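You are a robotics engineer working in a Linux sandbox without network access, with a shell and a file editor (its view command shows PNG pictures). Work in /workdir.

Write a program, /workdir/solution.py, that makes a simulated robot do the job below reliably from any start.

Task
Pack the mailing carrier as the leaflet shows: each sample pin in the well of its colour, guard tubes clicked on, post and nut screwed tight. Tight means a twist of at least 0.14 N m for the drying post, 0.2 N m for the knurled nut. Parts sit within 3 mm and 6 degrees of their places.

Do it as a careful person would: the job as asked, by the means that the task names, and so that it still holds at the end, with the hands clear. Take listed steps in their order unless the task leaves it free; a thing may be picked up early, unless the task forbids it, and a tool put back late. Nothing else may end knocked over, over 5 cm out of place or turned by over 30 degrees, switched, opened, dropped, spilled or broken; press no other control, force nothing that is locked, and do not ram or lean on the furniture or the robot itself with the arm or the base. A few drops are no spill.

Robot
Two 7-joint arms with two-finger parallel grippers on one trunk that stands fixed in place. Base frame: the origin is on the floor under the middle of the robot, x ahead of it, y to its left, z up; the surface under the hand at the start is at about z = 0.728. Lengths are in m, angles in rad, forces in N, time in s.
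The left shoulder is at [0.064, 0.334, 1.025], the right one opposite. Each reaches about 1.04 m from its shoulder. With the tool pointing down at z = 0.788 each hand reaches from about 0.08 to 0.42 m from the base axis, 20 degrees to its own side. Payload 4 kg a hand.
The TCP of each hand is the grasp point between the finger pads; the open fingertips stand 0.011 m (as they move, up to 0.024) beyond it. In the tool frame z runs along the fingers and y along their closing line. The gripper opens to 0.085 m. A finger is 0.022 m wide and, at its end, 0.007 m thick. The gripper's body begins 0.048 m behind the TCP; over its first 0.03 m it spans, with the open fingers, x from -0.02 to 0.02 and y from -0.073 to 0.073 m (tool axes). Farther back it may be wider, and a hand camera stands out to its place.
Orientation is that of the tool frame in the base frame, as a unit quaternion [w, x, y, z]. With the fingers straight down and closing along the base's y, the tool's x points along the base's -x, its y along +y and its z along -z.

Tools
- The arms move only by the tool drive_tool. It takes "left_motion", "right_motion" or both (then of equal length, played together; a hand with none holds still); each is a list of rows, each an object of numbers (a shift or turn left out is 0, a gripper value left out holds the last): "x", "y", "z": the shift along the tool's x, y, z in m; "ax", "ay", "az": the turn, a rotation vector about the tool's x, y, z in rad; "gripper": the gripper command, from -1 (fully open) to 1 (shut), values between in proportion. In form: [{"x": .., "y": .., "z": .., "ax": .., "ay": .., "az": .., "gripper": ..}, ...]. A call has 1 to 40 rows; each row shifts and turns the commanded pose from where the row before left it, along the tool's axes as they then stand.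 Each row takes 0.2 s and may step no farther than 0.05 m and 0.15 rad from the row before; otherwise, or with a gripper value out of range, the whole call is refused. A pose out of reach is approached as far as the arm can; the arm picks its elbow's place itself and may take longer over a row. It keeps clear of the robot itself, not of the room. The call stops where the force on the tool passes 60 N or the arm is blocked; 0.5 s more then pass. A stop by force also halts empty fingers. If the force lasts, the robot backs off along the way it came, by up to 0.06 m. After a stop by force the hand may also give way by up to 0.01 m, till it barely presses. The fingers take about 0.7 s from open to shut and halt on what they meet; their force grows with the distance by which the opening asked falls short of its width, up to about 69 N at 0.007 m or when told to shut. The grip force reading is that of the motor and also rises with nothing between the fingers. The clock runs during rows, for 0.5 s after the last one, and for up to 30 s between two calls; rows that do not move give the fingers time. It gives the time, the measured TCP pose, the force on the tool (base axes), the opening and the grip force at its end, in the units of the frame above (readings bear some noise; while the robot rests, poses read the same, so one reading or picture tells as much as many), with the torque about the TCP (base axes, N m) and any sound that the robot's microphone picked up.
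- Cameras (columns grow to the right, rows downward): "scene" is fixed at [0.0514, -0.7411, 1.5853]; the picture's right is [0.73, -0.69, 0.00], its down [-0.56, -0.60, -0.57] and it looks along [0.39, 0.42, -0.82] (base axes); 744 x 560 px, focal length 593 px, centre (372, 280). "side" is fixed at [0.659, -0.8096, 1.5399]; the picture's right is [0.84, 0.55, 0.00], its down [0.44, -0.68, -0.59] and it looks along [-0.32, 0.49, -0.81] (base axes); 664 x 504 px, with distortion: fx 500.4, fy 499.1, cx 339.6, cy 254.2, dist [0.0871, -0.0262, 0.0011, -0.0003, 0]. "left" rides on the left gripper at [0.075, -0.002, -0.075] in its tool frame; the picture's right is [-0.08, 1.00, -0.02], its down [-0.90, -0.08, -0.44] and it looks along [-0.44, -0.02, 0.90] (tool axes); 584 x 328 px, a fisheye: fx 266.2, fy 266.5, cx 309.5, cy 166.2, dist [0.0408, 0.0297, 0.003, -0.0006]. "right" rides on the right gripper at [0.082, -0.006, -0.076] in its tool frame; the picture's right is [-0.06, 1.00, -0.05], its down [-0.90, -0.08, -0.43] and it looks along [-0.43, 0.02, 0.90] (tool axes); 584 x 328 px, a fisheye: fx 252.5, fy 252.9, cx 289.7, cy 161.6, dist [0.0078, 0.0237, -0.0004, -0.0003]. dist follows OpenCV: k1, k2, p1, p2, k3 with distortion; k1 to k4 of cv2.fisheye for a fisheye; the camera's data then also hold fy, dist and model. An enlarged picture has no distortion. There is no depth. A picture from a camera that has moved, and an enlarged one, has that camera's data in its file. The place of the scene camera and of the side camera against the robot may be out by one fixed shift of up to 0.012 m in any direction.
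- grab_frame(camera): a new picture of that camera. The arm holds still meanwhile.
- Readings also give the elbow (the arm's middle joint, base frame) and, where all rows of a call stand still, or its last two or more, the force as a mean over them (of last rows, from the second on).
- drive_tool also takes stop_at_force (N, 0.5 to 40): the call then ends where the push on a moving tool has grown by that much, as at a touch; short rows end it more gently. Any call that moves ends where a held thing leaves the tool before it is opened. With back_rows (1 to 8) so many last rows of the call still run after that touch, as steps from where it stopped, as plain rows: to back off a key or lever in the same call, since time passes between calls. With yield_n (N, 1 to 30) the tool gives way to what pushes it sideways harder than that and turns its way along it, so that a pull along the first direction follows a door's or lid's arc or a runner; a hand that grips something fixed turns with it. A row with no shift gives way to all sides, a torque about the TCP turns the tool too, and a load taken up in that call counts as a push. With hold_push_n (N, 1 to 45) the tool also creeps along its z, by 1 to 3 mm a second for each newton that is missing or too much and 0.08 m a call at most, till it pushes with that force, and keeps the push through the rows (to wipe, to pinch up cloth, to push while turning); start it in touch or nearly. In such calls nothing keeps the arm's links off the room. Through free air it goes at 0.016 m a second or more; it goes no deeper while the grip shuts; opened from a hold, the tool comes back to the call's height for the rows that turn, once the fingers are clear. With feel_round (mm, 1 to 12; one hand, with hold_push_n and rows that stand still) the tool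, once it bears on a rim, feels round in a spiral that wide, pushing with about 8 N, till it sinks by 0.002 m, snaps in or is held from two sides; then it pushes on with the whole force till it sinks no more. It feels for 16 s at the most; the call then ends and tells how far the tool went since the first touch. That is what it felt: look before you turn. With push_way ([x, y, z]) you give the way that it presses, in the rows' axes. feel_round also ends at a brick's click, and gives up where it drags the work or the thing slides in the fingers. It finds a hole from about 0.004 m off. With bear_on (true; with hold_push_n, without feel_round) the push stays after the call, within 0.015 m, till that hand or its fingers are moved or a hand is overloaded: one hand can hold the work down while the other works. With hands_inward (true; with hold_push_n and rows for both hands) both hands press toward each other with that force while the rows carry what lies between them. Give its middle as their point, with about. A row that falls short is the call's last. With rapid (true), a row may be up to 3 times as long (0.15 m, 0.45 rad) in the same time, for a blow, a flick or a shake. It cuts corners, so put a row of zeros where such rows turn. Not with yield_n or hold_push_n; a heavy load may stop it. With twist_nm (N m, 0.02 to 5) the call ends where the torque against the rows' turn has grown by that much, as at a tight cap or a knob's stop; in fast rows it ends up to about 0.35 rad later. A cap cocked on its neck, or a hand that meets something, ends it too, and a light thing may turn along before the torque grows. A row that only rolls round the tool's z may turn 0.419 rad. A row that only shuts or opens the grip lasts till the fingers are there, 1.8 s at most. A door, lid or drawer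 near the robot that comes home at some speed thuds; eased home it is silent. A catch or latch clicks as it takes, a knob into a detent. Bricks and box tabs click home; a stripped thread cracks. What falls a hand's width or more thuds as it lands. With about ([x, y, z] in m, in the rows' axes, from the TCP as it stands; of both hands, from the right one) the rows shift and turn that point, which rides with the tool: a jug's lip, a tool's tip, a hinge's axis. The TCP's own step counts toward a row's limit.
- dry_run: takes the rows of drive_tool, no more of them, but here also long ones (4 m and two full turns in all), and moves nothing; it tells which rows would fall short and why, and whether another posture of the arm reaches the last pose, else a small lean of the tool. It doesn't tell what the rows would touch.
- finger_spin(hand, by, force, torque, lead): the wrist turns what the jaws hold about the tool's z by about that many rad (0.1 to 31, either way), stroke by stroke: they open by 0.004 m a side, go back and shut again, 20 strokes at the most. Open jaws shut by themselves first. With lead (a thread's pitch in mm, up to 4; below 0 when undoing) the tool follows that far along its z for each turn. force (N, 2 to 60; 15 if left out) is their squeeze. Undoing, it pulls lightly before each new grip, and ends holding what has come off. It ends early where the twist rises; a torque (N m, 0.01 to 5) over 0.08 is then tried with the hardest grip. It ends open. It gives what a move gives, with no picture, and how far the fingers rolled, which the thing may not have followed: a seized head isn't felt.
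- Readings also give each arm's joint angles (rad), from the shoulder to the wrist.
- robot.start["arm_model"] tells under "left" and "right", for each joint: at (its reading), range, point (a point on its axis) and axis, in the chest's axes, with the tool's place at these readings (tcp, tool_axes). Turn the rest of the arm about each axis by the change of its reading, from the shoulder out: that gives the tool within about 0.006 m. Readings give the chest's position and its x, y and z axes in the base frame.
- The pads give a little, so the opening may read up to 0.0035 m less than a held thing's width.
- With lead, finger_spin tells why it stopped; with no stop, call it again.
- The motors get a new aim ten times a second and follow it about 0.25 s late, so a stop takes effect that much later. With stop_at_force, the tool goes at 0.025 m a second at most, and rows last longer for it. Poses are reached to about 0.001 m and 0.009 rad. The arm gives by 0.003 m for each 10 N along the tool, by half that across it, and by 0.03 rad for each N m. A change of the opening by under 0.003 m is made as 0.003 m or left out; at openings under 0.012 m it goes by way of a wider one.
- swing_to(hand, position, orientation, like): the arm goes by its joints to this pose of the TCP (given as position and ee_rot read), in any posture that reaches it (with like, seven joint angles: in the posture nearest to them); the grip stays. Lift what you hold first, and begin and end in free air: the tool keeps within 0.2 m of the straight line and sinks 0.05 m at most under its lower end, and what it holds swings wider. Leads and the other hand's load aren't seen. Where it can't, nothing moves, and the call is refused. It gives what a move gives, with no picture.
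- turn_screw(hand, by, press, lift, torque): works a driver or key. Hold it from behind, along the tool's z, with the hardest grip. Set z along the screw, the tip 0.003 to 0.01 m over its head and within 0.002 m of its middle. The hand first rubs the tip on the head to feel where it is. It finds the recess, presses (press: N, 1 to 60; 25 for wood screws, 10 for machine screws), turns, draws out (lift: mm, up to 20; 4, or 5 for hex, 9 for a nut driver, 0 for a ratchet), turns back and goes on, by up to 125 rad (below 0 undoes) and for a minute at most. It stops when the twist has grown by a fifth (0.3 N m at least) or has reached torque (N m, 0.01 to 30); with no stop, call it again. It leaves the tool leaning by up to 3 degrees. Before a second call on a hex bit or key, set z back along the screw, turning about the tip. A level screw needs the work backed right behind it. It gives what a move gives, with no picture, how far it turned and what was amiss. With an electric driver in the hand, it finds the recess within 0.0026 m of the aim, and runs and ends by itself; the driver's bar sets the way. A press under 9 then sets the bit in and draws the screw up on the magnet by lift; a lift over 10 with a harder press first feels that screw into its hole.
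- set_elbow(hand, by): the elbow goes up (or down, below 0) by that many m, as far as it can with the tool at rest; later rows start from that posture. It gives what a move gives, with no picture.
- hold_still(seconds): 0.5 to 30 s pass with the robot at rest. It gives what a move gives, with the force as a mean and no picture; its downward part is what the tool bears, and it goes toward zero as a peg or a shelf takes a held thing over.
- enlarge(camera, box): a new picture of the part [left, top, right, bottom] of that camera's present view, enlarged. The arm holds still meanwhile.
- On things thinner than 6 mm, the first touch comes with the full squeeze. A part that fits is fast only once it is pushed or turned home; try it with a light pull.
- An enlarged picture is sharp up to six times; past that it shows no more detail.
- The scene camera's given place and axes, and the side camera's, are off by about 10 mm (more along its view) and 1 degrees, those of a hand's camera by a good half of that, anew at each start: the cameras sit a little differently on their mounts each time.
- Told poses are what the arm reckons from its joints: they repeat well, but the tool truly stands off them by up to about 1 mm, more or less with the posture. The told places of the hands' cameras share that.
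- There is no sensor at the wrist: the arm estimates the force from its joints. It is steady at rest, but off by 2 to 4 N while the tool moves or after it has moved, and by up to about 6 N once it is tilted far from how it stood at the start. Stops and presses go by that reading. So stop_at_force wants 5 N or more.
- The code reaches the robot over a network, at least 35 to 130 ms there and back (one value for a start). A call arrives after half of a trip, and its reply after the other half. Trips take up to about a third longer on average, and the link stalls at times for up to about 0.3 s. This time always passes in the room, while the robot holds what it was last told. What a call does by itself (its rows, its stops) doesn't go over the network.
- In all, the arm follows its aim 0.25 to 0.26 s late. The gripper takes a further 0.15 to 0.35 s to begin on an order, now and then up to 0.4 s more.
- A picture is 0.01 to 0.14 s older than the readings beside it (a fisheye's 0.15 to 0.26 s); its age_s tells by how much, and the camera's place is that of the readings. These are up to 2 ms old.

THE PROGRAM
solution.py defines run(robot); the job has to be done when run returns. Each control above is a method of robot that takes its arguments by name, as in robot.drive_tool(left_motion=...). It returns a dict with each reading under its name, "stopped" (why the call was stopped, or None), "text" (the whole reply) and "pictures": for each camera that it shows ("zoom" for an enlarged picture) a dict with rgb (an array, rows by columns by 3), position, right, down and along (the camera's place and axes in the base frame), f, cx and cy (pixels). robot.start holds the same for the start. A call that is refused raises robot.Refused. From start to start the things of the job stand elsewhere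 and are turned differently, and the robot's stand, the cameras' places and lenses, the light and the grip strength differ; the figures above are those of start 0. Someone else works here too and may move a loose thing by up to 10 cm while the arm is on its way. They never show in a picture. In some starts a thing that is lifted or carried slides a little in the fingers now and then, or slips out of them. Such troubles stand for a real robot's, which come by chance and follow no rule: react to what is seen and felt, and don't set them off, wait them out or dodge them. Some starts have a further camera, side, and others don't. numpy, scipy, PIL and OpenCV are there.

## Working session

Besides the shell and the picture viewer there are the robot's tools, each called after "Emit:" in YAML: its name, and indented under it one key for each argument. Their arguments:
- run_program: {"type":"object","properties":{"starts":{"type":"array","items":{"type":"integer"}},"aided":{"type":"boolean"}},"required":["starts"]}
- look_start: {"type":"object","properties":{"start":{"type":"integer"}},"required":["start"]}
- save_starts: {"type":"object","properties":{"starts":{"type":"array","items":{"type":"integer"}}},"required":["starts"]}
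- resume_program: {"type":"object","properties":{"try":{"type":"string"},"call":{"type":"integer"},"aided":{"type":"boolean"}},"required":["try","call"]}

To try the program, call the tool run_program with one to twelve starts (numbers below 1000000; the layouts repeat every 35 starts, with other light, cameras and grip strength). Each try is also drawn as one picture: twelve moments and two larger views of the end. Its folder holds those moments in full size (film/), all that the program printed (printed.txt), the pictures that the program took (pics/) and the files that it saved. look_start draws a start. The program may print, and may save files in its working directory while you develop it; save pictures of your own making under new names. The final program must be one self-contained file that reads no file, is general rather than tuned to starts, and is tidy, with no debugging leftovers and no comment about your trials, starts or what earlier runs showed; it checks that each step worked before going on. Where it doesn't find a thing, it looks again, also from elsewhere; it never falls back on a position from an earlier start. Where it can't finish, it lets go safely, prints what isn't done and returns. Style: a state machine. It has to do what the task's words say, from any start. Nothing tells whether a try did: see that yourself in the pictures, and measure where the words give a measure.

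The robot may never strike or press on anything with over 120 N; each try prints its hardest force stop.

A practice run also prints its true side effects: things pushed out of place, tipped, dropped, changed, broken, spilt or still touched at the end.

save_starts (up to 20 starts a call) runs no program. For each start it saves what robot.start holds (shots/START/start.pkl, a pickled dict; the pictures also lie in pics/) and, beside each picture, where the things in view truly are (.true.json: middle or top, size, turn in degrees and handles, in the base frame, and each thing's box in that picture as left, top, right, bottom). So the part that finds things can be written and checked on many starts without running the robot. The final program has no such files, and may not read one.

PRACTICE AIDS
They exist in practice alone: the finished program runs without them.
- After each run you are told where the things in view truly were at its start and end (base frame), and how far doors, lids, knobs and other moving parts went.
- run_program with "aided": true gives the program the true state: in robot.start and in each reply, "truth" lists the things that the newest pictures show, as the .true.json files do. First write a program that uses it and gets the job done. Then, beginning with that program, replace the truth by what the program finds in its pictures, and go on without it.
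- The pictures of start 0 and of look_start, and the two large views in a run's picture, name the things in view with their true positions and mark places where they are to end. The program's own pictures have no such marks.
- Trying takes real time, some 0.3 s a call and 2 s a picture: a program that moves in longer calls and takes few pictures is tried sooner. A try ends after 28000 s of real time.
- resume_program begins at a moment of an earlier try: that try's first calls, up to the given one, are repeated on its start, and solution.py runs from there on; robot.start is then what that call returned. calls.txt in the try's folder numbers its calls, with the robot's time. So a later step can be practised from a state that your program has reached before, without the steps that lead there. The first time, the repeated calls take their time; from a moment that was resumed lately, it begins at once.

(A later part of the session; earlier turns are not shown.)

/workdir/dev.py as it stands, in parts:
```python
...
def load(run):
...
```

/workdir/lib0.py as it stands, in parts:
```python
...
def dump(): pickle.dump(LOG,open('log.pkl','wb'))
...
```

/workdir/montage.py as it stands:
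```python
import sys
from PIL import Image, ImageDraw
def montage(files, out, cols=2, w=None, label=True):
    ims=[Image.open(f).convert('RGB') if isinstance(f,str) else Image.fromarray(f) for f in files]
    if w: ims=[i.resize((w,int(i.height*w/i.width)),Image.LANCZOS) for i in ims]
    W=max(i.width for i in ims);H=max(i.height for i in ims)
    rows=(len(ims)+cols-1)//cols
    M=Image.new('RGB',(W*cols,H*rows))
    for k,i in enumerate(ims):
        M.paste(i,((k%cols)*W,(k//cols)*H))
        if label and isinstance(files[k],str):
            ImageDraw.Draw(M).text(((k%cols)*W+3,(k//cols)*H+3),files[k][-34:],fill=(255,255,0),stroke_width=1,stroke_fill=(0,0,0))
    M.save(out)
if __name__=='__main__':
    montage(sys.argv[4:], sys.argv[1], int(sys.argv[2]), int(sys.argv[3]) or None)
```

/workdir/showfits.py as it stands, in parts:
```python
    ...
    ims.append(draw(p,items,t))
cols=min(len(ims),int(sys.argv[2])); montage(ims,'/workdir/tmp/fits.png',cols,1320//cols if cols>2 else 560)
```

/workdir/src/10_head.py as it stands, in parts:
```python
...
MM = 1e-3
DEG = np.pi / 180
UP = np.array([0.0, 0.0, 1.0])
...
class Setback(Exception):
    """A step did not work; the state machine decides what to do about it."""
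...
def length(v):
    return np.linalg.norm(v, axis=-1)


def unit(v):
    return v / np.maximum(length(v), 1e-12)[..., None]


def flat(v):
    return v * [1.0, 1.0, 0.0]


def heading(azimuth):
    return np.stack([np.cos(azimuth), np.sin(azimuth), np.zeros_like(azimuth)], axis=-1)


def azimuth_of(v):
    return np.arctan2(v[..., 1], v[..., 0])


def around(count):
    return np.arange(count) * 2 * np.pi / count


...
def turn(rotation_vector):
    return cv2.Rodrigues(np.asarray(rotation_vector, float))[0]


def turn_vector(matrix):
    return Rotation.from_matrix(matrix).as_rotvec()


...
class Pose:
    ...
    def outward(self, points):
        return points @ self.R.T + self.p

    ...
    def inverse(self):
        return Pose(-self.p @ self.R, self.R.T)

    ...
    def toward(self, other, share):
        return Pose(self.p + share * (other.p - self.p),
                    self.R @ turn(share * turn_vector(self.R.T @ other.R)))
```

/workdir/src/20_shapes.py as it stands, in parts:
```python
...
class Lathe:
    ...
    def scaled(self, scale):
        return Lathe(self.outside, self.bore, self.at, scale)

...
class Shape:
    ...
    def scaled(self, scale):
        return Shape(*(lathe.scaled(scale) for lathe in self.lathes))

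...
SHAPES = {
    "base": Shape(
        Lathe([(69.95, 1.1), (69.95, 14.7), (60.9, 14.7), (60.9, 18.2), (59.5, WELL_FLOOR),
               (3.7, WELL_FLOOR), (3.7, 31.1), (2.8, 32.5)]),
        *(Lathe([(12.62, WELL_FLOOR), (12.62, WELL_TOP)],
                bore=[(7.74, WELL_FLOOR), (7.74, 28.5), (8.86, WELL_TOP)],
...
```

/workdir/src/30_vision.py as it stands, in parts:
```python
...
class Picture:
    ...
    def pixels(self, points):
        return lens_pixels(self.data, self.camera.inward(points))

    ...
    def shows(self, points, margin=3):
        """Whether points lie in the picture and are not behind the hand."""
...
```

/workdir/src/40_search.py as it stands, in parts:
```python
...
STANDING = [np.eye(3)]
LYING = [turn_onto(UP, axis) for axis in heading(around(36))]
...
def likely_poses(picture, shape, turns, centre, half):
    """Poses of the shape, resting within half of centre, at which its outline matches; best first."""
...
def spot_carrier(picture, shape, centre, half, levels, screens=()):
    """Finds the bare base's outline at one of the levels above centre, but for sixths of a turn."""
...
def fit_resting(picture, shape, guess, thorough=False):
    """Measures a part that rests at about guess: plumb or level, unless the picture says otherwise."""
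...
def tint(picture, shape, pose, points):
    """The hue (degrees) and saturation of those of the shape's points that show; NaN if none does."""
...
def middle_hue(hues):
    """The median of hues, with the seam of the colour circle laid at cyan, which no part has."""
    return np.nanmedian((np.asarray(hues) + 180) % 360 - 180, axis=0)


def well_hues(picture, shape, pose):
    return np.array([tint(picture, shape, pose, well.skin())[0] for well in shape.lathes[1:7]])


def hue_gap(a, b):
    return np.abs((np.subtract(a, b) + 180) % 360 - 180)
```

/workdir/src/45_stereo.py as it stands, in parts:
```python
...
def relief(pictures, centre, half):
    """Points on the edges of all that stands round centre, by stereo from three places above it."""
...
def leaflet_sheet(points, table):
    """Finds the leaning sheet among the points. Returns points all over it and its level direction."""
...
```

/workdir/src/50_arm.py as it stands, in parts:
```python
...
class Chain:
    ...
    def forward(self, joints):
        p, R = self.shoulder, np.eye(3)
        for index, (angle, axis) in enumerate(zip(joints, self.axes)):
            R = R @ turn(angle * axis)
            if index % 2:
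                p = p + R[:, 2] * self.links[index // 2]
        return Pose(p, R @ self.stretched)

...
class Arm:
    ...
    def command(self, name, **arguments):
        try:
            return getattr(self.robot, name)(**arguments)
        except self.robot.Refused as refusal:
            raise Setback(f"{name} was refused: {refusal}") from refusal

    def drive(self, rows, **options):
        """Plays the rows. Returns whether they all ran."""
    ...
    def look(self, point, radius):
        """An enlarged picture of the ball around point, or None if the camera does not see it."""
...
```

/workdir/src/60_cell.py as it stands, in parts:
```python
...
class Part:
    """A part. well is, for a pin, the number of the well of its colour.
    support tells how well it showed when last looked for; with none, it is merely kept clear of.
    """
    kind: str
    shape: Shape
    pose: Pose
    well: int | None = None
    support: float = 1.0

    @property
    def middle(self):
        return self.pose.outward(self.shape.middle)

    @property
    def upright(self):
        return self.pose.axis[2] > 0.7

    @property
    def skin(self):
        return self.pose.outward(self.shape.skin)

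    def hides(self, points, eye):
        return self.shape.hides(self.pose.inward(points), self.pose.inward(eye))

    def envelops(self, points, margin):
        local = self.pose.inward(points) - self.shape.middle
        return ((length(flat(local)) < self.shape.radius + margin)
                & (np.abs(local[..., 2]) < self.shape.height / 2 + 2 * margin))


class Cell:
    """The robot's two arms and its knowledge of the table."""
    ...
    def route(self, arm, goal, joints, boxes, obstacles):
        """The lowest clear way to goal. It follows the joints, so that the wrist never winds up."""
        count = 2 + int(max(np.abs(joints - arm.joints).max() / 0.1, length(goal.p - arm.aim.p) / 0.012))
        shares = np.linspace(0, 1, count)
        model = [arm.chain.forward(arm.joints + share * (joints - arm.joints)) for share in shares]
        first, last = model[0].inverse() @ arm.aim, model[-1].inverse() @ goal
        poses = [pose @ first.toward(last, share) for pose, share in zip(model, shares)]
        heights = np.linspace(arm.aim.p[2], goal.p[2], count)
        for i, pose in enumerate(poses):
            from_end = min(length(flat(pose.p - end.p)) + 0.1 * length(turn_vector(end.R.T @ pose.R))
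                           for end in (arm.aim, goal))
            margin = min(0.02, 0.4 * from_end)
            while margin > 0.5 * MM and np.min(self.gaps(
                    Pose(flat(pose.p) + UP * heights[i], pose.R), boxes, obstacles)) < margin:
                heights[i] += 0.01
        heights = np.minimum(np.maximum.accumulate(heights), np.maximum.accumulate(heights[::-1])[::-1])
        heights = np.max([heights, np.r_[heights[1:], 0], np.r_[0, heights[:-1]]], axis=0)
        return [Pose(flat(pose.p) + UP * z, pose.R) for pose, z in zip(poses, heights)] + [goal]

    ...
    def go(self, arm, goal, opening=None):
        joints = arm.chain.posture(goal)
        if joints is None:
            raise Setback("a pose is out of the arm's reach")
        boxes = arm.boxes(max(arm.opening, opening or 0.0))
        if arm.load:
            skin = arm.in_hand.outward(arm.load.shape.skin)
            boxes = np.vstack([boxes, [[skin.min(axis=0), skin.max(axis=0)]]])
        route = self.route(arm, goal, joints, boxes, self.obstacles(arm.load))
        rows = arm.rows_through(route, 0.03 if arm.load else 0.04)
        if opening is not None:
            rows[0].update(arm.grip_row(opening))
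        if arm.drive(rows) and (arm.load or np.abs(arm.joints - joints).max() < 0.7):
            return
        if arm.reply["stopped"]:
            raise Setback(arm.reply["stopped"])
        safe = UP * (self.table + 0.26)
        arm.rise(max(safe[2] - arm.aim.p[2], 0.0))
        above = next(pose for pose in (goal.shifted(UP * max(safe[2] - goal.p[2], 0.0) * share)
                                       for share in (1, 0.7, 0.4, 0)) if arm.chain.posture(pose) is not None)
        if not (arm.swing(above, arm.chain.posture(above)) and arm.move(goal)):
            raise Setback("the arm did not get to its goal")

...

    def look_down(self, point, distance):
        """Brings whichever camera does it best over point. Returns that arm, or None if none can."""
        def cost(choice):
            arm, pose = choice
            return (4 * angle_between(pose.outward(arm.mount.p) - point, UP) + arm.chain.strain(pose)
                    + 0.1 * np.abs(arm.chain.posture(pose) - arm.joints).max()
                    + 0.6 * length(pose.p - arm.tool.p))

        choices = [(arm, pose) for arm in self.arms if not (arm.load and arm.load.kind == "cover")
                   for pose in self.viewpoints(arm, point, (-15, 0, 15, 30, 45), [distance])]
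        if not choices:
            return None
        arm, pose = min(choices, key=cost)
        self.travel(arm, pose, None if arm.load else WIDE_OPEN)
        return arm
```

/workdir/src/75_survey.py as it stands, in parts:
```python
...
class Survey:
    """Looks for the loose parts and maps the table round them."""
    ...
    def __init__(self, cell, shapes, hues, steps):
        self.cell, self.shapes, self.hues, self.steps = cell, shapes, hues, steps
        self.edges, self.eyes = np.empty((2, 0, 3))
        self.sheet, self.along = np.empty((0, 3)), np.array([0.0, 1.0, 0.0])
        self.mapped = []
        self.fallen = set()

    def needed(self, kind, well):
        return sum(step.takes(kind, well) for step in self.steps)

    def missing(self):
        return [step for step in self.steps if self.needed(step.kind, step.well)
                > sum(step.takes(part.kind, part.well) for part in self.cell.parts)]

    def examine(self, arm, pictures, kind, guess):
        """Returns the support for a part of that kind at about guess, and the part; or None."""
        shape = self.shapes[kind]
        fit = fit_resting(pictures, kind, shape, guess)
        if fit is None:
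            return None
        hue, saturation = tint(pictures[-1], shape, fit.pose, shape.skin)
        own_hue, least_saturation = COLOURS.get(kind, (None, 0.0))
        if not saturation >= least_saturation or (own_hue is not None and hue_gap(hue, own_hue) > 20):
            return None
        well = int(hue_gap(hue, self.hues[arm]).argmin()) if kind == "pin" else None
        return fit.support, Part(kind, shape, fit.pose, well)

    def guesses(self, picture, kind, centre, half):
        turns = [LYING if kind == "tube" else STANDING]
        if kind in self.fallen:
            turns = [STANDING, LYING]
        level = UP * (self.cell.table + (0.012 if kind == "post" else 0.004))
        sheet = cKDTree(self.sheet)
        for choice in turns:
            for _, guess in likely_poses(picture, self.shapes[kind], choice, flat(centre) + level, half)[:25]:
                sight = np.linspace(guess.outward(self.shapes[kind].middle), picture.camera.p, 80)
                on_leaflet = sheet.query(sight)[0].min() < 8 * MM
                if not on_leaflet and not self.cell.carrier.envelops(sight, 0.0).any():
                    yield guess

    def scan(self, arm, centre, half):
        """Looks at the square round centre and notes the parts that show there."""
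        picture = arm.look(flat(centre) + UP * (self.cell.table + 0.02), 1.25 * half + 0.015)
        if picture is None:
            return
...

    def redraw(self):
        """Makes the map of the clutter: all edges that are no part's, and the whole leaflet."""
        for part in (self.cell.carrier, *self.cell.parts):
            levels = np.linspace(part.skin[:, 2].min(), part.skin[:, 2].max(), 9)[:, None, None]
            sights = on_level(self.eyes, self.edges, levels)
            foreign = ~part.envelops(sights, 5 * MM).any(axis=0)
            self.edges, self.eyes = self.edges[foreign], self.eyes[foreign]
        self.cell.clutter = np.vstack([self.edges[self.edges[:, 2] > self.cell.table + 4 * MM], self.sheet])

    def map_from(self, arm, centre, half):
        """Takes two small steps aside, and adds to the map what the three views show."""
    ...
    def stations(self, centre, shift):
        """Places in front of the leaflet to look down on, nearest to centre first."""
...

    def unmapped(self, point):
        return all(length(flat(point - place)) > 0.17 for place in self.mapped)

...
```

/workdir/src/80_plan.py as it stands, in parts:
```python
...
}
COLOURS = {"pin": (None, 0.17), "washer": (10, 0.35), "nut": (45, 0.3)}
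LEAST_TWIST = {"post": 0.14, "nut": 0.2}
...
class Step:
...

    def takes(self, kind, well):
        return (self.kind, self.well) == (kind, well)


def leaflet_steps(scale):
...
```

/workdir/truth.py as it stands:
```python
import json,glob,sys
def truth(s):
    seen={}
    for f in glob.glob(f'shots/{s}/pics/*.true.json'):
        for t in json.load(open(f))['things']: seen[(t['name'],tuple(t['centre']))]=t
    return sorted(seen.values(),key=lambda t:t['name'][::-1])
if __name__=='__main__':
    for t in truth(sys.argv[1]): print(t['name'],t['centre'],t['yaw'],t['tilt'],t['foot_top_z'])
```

```bash
cd /workdir && cat > edit.py <<'EOF'
def sub(path, old, new, count=1):
    path='/workdir/'+path; s=open(path).read(); assert old in s, (path, old[:60]); open(path,'w').write(s.replace(old,new,count))
def between(path, a, b, new):
    path='/workdir/'+path; s=open(path).read(); i=s.index(a); j=s.index(b,i) if b else len(s); open(path,'w').write(s[:i]+new+s[j:])
EOF
python3 - <<'EOF'
from edit import *
between('src/75_survey.py','        self.mapped = []','    def redraw(','''        self.mapped = []
        self.fallen = set()

    def shortfall(self, sort):
        return (sum(step.sort == sort for step in self.steps)
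                - sum(part.sort == sort for part in self.cell.parts if part.support))

    def missing(self):
        return sum(max(self.shortfall(sort), 0) for sort in {step.sort for step in self.steps})

    def identify(self, arm, picture, kind, fit):
        """The part that a fit stands for, or None if its outline or colour is not that kind's."""
        if not fit or fit.support < 0.58 or fit.shown < 0.6:
            return None
        shape = self.shapes[kind]
        hue, saturation = tint(picture, shape, fit.pose, shape.skin)
        own_hue, palest, deepest = COLOURS[kind]
        if not palest <= saturation <= deepest or (own_hue is not None and hue_gap(hue, own_hue) > 20):
            return None
        well = int(hue_gap(hue, self.hues[arm]).argmin()) if kind == "pin" else None
        return Part(kind, shape, fit.pose, well, fit.support)

    def examine(self, arm, picture, part):
        """A known part as the picture shows it, or None if it is not there."""
        return self.identify(arm, picture, part.kind, fit_resting(picture, part.shape, part.pose, thorough=True))

    def discover(self, arm, picture, kind, centre, half):
        """The parts of that kind that rest in the square round centre."""
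        shape, sheet = self.shapes[kind], cKDTree(self.sheet)
        ground = flat(centre) + UP * (self.cell.table + (0.012 if kind == "post" else 0.004))
        for turns in [STANDING, LYING] if kind in self.fallen else [LYING if kind == "tube" else STANDING]:
            measure = fit_lying_tube if kind == "tube" and turns is LYING else fit_resting
            for _, guess in likely_poses(picture, shape, turns, ground, half)[:25]:
                sight = np.linspace(guess.outward(shape.middle), picture.camera.p, 80)
                if sheet.query(sight)[0].min() > 8 * MM and not self.cell.carrier.envelops(sight, 0.0).any():
                    yield self.identify(arm, picture, kind, measure(picture, shape, guess))

    def in_plain_view(self, picture, part):
        points = part.skin[::7]
        shown = picture.shows(points)
        for other in (self.cell.carrier, *self.cell.parts) if shown.any() else ():
            if other is not part and other.support:
                shown &= ~other.hides(points, picture.camera.p)
        return shown.mean() > 0.9

    def scan(self, arm, centre, half):
        """Looks at the square round centre, and brings the list of parts up to date."""
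        picture = arm.look(flat(centre) + UP * (self.cell.table + 0.02), 1.25 * half + 0.015)
        if picture is None:
            return
        known = [part for part in self.cell.parts if self.in_plain_view(picture, part)]
        finds = [self.examine(arm, picture, part) for part in known]
        for kind in {step.kind for step in self.steps}:
            finds += self.discover(arm, picture, kind, centre, half)
        for part in known:
            part.support = 0.0
        for find in sorted(filter(None, finds), key=lambda find: -find.support):
            self.note(find, picture.camera.p)
        self.cell.parts = [part for part in self.cell.parts if part.support or self.shortfall(part.sort) > 0]
        self.redraw()

    def note(self, find, eye):
        """Enters a find, unless a better one on the same line of sight explains what was seen."""
        sight = find.middle + unit(eye - find.middle) * np.arange(-0.12, 0.12, 0.003)[:, None]
        twins = [part for part in self.cell.parts
                 if part.kind == find.kind and length(part.middle - find.middle) < 0.016]
        rivals = twins or [part for part in self.cell.parts if part.envelops(
            find.middle if part.kind == "cover" else sight, -1 * MM).any()]
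        if any(rival.support >= find.support for rival in rivals):
            return
        for part in self.cell.parts:
            if find.envelops(part.middle, 0.0) or part.envelops(find.middle, 0.0):
                part.support = 0.0
        self.cell.parts = [part for part in self.cell.parts if part not in twins] + [find]

''')
between('src/75_survey.py','    def unmapped(',None,'''    def agenda(self):
        """Where to look for what is missing: where it was last seen, then farther and farther off."""
        leads = [part.middle for part in self.cell.parts if not part.support]
        centre = leads[0] if leads else self.cell.carrier.pose.p - [0.08, 0, 0]
        return [*leads, *self.stations(centre, 0.0), *self.stations(centre, 0.5)]

    def visit(self, place):
        """Looks over the wide ground round place, and maps it if that is not yet done."""
        place = flat(place) + UP * self.cell.table
        arm = self.cell.look_down(place, self.HEIGHT)
        if arm:
            for corner in heading(around(4) + 45 * DEG):
                self.scan(arm, place + corner * self.TILE * np.sqrt(2), self.TILE + 0.01)
            if not near_any(place, self.mapped, 0.17):
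                self.map_from(arm, place, 0.24)
                self.mapped.append(place)

    def inspect(self, place, arm):
        """Looks closely at the ground round place, with that arm if it can."""
        if not near_any(place, self.mapped, 0.17):
            self.visit(place)
        arm = self.cell.look_down(flat(place) + UP * self.cell.table, 0.3, arm)
        if arm:
            self.scan(arm, place, 0.09)


''')
sub('src/10_head.py','''def heading(''','''def near_any(point, places, distance):
    return any(length(flat(point - place)) < distance for place in places)


def heading(''')
sub('src/60_cell.py','''    @property
    def middle(self):''','''    @property
    def sort(self):
        return self.kind, self.well

    @property
    def middle(self):''')
sub('src/60_cell.py','''        """The lowest clear way to goal. It follows the joints, so that the wrist never winds up."""''',
'''        """The lowest clear way to goal. A long one follows the joints, so that the wrist never winds up."""''')
between('src/60_cell.py','        model = [arm.chain','        heights = np.linspace','''        if length(goal.p - arm.aim.p) < 0.1 and length(turn_vector(arm.aim.R.T @ goal.R)) < 0.3:
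            poses = [arm.aim.toward(goal, share) for share in shares]
        else:
            model = [arm.chain.forward(arm.joints + share * (joints - arm.joints)) for share in shares]
            first, last = model[0].inverse() @ arm.aim, model[-1].inverse() @ goal
            poses = [pose @ first.toward(last, share) for pose, share in zip(model, shares)]
''')
between('src/60_cell.py','        if arm.drive(rows) and','        safe = UP','''        if arm.drive(rows):
            if abs(arm.joints[2]) > 0.5:
                arm.note(arm.command("set_elbow", hand=arm.side, by=0.3))
            return
        if arm.reply["stopped"]:
            raise Setback(arm.reply["stopped"])
''')
sub('src/60_cell.py','def look_down(self, point, distance):','def look_down(self, point, distance, favourite=None):')
sub('src/60_cell.py','+ 0.6 * length(pose.p - arm.tool.p))','+ 0.6 * length(pose.p - arm.tool.p) - 2 * (arm is favourite))')
sub('src/80_plan.py','''COLOURS = {"pin": (None, 0.17), "washer": (10, 0.35), "nut": (45, 0.3)}''',
'''# The hue of each kind, if it has one, and its least and greatest saturation.
COLOURS = {"pin": (None, 0.17, 1), "tube": (None, 0, 1), "post": (None, 0, 1), "cover": (None, 0, 1),
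           "washer": (10, 0.35, 1), "nut": (45, 0.3, 1)}''')
sub('src/80_plan.py','''    def takes(self, kind, well):
        return (self.kind, self.well) == (kind, well)''','''    @property
    def sort(self):
        return self.kind, self.well''')
EOF
cat > scantest.py <<'EOF'
exec(open('/workdir/dev.py').read())
from truth import truth
class R: pass
KIND={'sample pin':'pin','guard tube':'tube','drying post':'post','carrier cover':'cover','sealing washer':'washer'}
LOG=[]
_id=Survey.identify
def identify(self,arm,picture,kind,fit):
    p=_id(self,arm,picture,kind,fit)
    if fit and fit.support>0.45 and fit.shown>.6:
        m=fit.pose.outward(self.shapes[kind].middle); d=min([length((m-np.array(t['centre']))*[1,1,.4]) for t in T if KIND.get(' '.join(t['name'].split()[-2:]))==kind] or [9])
        h,sa=tint(picture,self.shapes[kind],fit.pose,self.shapes[kind].skin)
        LOG.append((s,picture.n,kind,d<.005,fit.support,h,sa,np.sort(hue_gap(h,self.hues[arm]))[:2],m))
    return p
Survey.identify=identify
for s in map(int,sys.argv[1:]):
    t0=time.time(); T=truth(s)
    pics,extra=load(s); r=R(); r.start=pickle.load(open(f'shots/{s}/start.pkl','rb'))
    cell=Cell(r); sc=extra['scale']; shapes={k:v.scaled(sc) for k,v in SHAPES.items()}
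    cell.carrier=Part('base',shapes['base'],Pose(*extra['base'])); cell.table=extra['base'][0][2]
    f=f'tmp/pre{s}.pkl'
    if not os.path.exists(f):
        hues=[]
        for arm in cell.arms:
            H=[]
            for p in pics:
                if p.meta['radius']==0.085 and p.meta['side']==arm.side:
                    g=spot_carrier(p,shapes['base'],cell.carrier.pose.p,0.04,[-.01,0,.01])
                    if g:
                        g=g@Pose(np.zeros(3),turn(UP*np.round(azimuth_of((g.R.T@cell.carrier.pose.R)[:,0])/(60*DEG))*60*DEG)); H.append(well_hues(p,shapes['base'],g))
            hues.append(middle_hue(H))
        W=[p for p in pics if p.meta['radius']==0.24]
        E=[relief(W[i:i+3],W[i].meta['point'],0.24) for i in range(0,12,3)]
        pickle.dump((hues,np.vstack(E),np.vstack([e*0+W[3*i].camera.p for i,e in enumerate(E)])),open(f,'wb'))
    hues,edges,eyes=pickle.load(open(f,'rb'))
    sv=Survey(cell,shapes,dict(zip(cell.arms,hues)),leaflet_steps(sc)); sv.edges,sv.eyes=edges,eyes; sv.redraw()
    sv.sheet,sv.along=leaflet_sheet(sv.edges,cell.table); t0=time.time(); n=0; most=0
    for p in pics:
        if p.meta['radius']==0.125:
            arm=[a for a in cell.arms if a.side==p.meta['side']][0]; arm.look=lambda *a: p
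            sv.scan(arm,p.meta['point'],0.11); n+=1
    odd=[(p.kind,np.round(p.middle*1e3).astype(int).tolist(),round(p.support,2)) for p in cell.parts if not p.support or min([length((p.middle-np.array(t['centre']))*[1,1,.4]) for t in T if KIND.get(' '.join(t['name'].split()[-2:]))==p.kind] or [9])>.005]
    print(s,len(cell.parts),'missing',sv.missing(),'cpu/tile',round((time.time()-t0)/n,2),odd)
    pickle.dump(dict(scale=sc,base=extra['base'],edges=sv.edges,sheet=sv.sheet,parts=[(p.kind,p.well,p.pose.p,p.pose.R) for p in cell.parts]),open(f'tmp/scene{s}.pkl','wb'))
pickle.dump(LOG,open(f'tmp/scanlog{sys.argv[1]}.pkl','wb'))
EOF
export OMP_NUM_THREADS=1 OPENBLAS_NUM_THREADS=1; (python3 scantest.py 0 1 2 3 4 5 > tmp/a.txt 2>&1 &  python3 scantest.py 6 7 8 9 10 11 > tmp/b.txt 2>&1; wait); cat tmp/a.txt tmp/b.txt
cat > scanstat.py <<'EOF'
import pickle,numpy as np
L=pickle.load(open('tmp/scanlog0.pkl','rb'))+pickle.load(open('tmp/scanlog6.pkl','rb'))
np.set_printoptions(precision=2,suppress=True,linewidth=200)
for k in ('pin','tube','post','cover','washer','nut'):
    best={}
    for l in L:
        if l[2]==k:
            key=(l[0],l[1],l[3],tuple(np.round(l[8][:2]/.02)))
            if key not in best or best[key][4]<l[4]: best[key]=l
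    for ok in (True,False):
        X=[l for l in best.values() if l[3]==ok]
        if X: print(k,ok,len(X),'sup',np.percentile([l[4] for l in X],[0,3,10,50,90,97,100]),'sat',np.nanpercentile([l[6] for l in X],[0,5,50,95,100]))
X=[l for l in L if l[2]=='pin' and l[3] and l[4]>.58]; print('hue margin',np.sort([l[7][1]-l[7][0] for l in X])[:12])
EOF
python3 scanstat.py
```

```text
0 16 missing 1 cpu/tile 1.44 [('tube', [525, -626, 740], 0.0), ('nut', [405, -256, 743], 0.88)]
1 16 missing 0 cpu/tile 1.6 [('nut', [506, -199, 758], 0.86)]
2 16 missing 3 cpu/tile 1.69 [('pin', [354, -44, 754], 0.0), ('post', [846, 51, 803], 0.58), ('tube', [672, -170, 757], 0.0), ('nut', [673, -335, 752], 0.79)]
3 15 missing 1 cpu/tile 1.46 [('nut', [567, -124, 739], 0.85), ('tube', [704, 137, 734], 0.63)]
4 16 missing 0 cpu/tile 1.45 [('nut', [489, -215, 735], 0.84)]
5 15 missing 1 cpu/tile 1.45 [('nut', [420, -206, 727], 0.87)]
6 16 missing 0 cpu/tile 1.6 [('nut', [748, -42, 749], 0.82)]
7 13 missing 3 cpu/tile 1.55 [('nut', [739, -325, 743], 0.81), ('pin', [742, 32, 742], 0.85)]
8 16 missing 0 cpu/tile 1.69 [('nut', [482, -265, 742], 1.0)]
9 15 missing 1 cpu/tile 1.55 [('nut', [579, 59, 730], 0.86)]
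10 16 missing 0 cpu/tile 1.39 [('nut', [225, -212, 731], 0.85), ('tube', [398, -155, 748], 0.68), ('tube', [281, 68, 740], 0.58)]
11 17 missing 0 cpu/tile 1.57 [('nut', [638, -181, 751], 0.83), ('post', [770, 109, 801], 0.67)]
pin True 119 sup [0.65 0.67 0.73 0.79 0.84 0.87 0.88] sat [0.28 0.4  0.6  0.83 0.86]
pin False 5 sup [0.45 0.45 0.45 0.45 0.7  0.8  0.85] sat [0.13 0.14 0.17 0.61 0.72]
tube True 105 sup [0.5  0.56 0.61 0.71 0.79 0.82 0.85] sat [0.06 0.08 0.14 0.22 0.26]
tube False 16 sup [0.45 0.45 0.46 0.51 0.62 0.66 0.68] sat [0.07 0.1  0.16 0.52 0.58]
post True 20 sup [0.71 0.73 0.78 0.8  0.83 0.84 0.84] sat [0.19 0.21 0.26 0.35 0.38]
post False 17 sup [0.45 0.46 0.46 0.53 0.62 0.75 0.83] sat [0.13 0.15 0.24 0.56 0.59]
cover True 12 sup [0.68 0.69 0.72 0.84 0.88 0.88 0.88] sat [0.07 0.07 0.15 0.19 0.2 ]
washer True 19 sup [0.74 0.75 0.75 0.82 0.89 0.91 0.92] sat [0.63 0.63 0.7  0.77 0.8 ]
washer False 34 sup [0.45 0.46 0.48 0.59 0.72 0.76 0.76] sat [0.06 0.07 0.69 0.83 0.86]
nut False 89 sup [0.45 0.45 0.46 0.57 0.85 0.89 1.  ] sat [0.07 0.1  0.62 0.81 0.85]
hue margin [ 6.69  8.62  8.64  9.24  9.46  9.48 10.62 11.   12.19 12.29 12.3  12.34]
```

```bash
cd /workdir && cat > tmp/v.py <<'EOF'
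exec(open('/workdir/dev.py').read())
from truth import truth
L=pickle.load(open('tmp/scanlog0.pkl','rb'))+pickle.load(open('tmp/scanlog6.pkl','rb'))
ims=[]
for s,k,m in [(2,'post',(846,51,803)),(11,'post',(770,109,801)),(10,'tube',(398,-155,748)),(10,'tube',(281,68,740)),(3,'tube',(704,137,734)),(7,'pin',(742,32,742)),(2,'pin',(354,-44,754)),(2,'tube',(672,-170,757)),(0,'tube',(525,-626,740))]:
    m=np.array(m)*MM; X=[l for l in L if l[0]==s and l[2]==k and length(l[8]-m)<.012]
    print(s,k,[(l[1],round(l[4],2)) for l in X])
    pics,_=load(s); 
    P=[p for p in pics if p.meta['radius']==0.125 and p.shows(m[None],30).all()]
    for p in ([q for q in P if q.n==max(X,key=lambda l:l[4])[1]] if (s,k) not in [(2,'pin'),(2,'tube'),(0,'tube')] else P[-2:]):
        u=p.pixels(m); c=cv2.getRectSubPix(p.rgb,(160,160),tuple(map(float,u))); c=cv2.resize(c,None,fx=2,fy=2); cv2.putText(c,f'{s} {k} {p.n}',(4,16),0,.6,(255,255,0),2); ims.append(c)
montage(ims,'tmp/fits.png',6,220)
EOF
python3 tmp/v.py
```

```text
2 post [(25, 0.58)]
11 post [(32, 0.67), (32, 0.47)]
10 tube [(20, 0.67), (25, 0.67), (25, 0.68)]
10 tube [(38, 0.58)]
3 tube [(30, 0.63)]
7 pin [(32, 0.84), (39, 0.85)]
2 pin [(16, 0.73)]
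2 tube [(31, 0.62), (40, 0.57)]
0 tube [(30, 0.66), (39, 0.48), (39, 0.56)]
```

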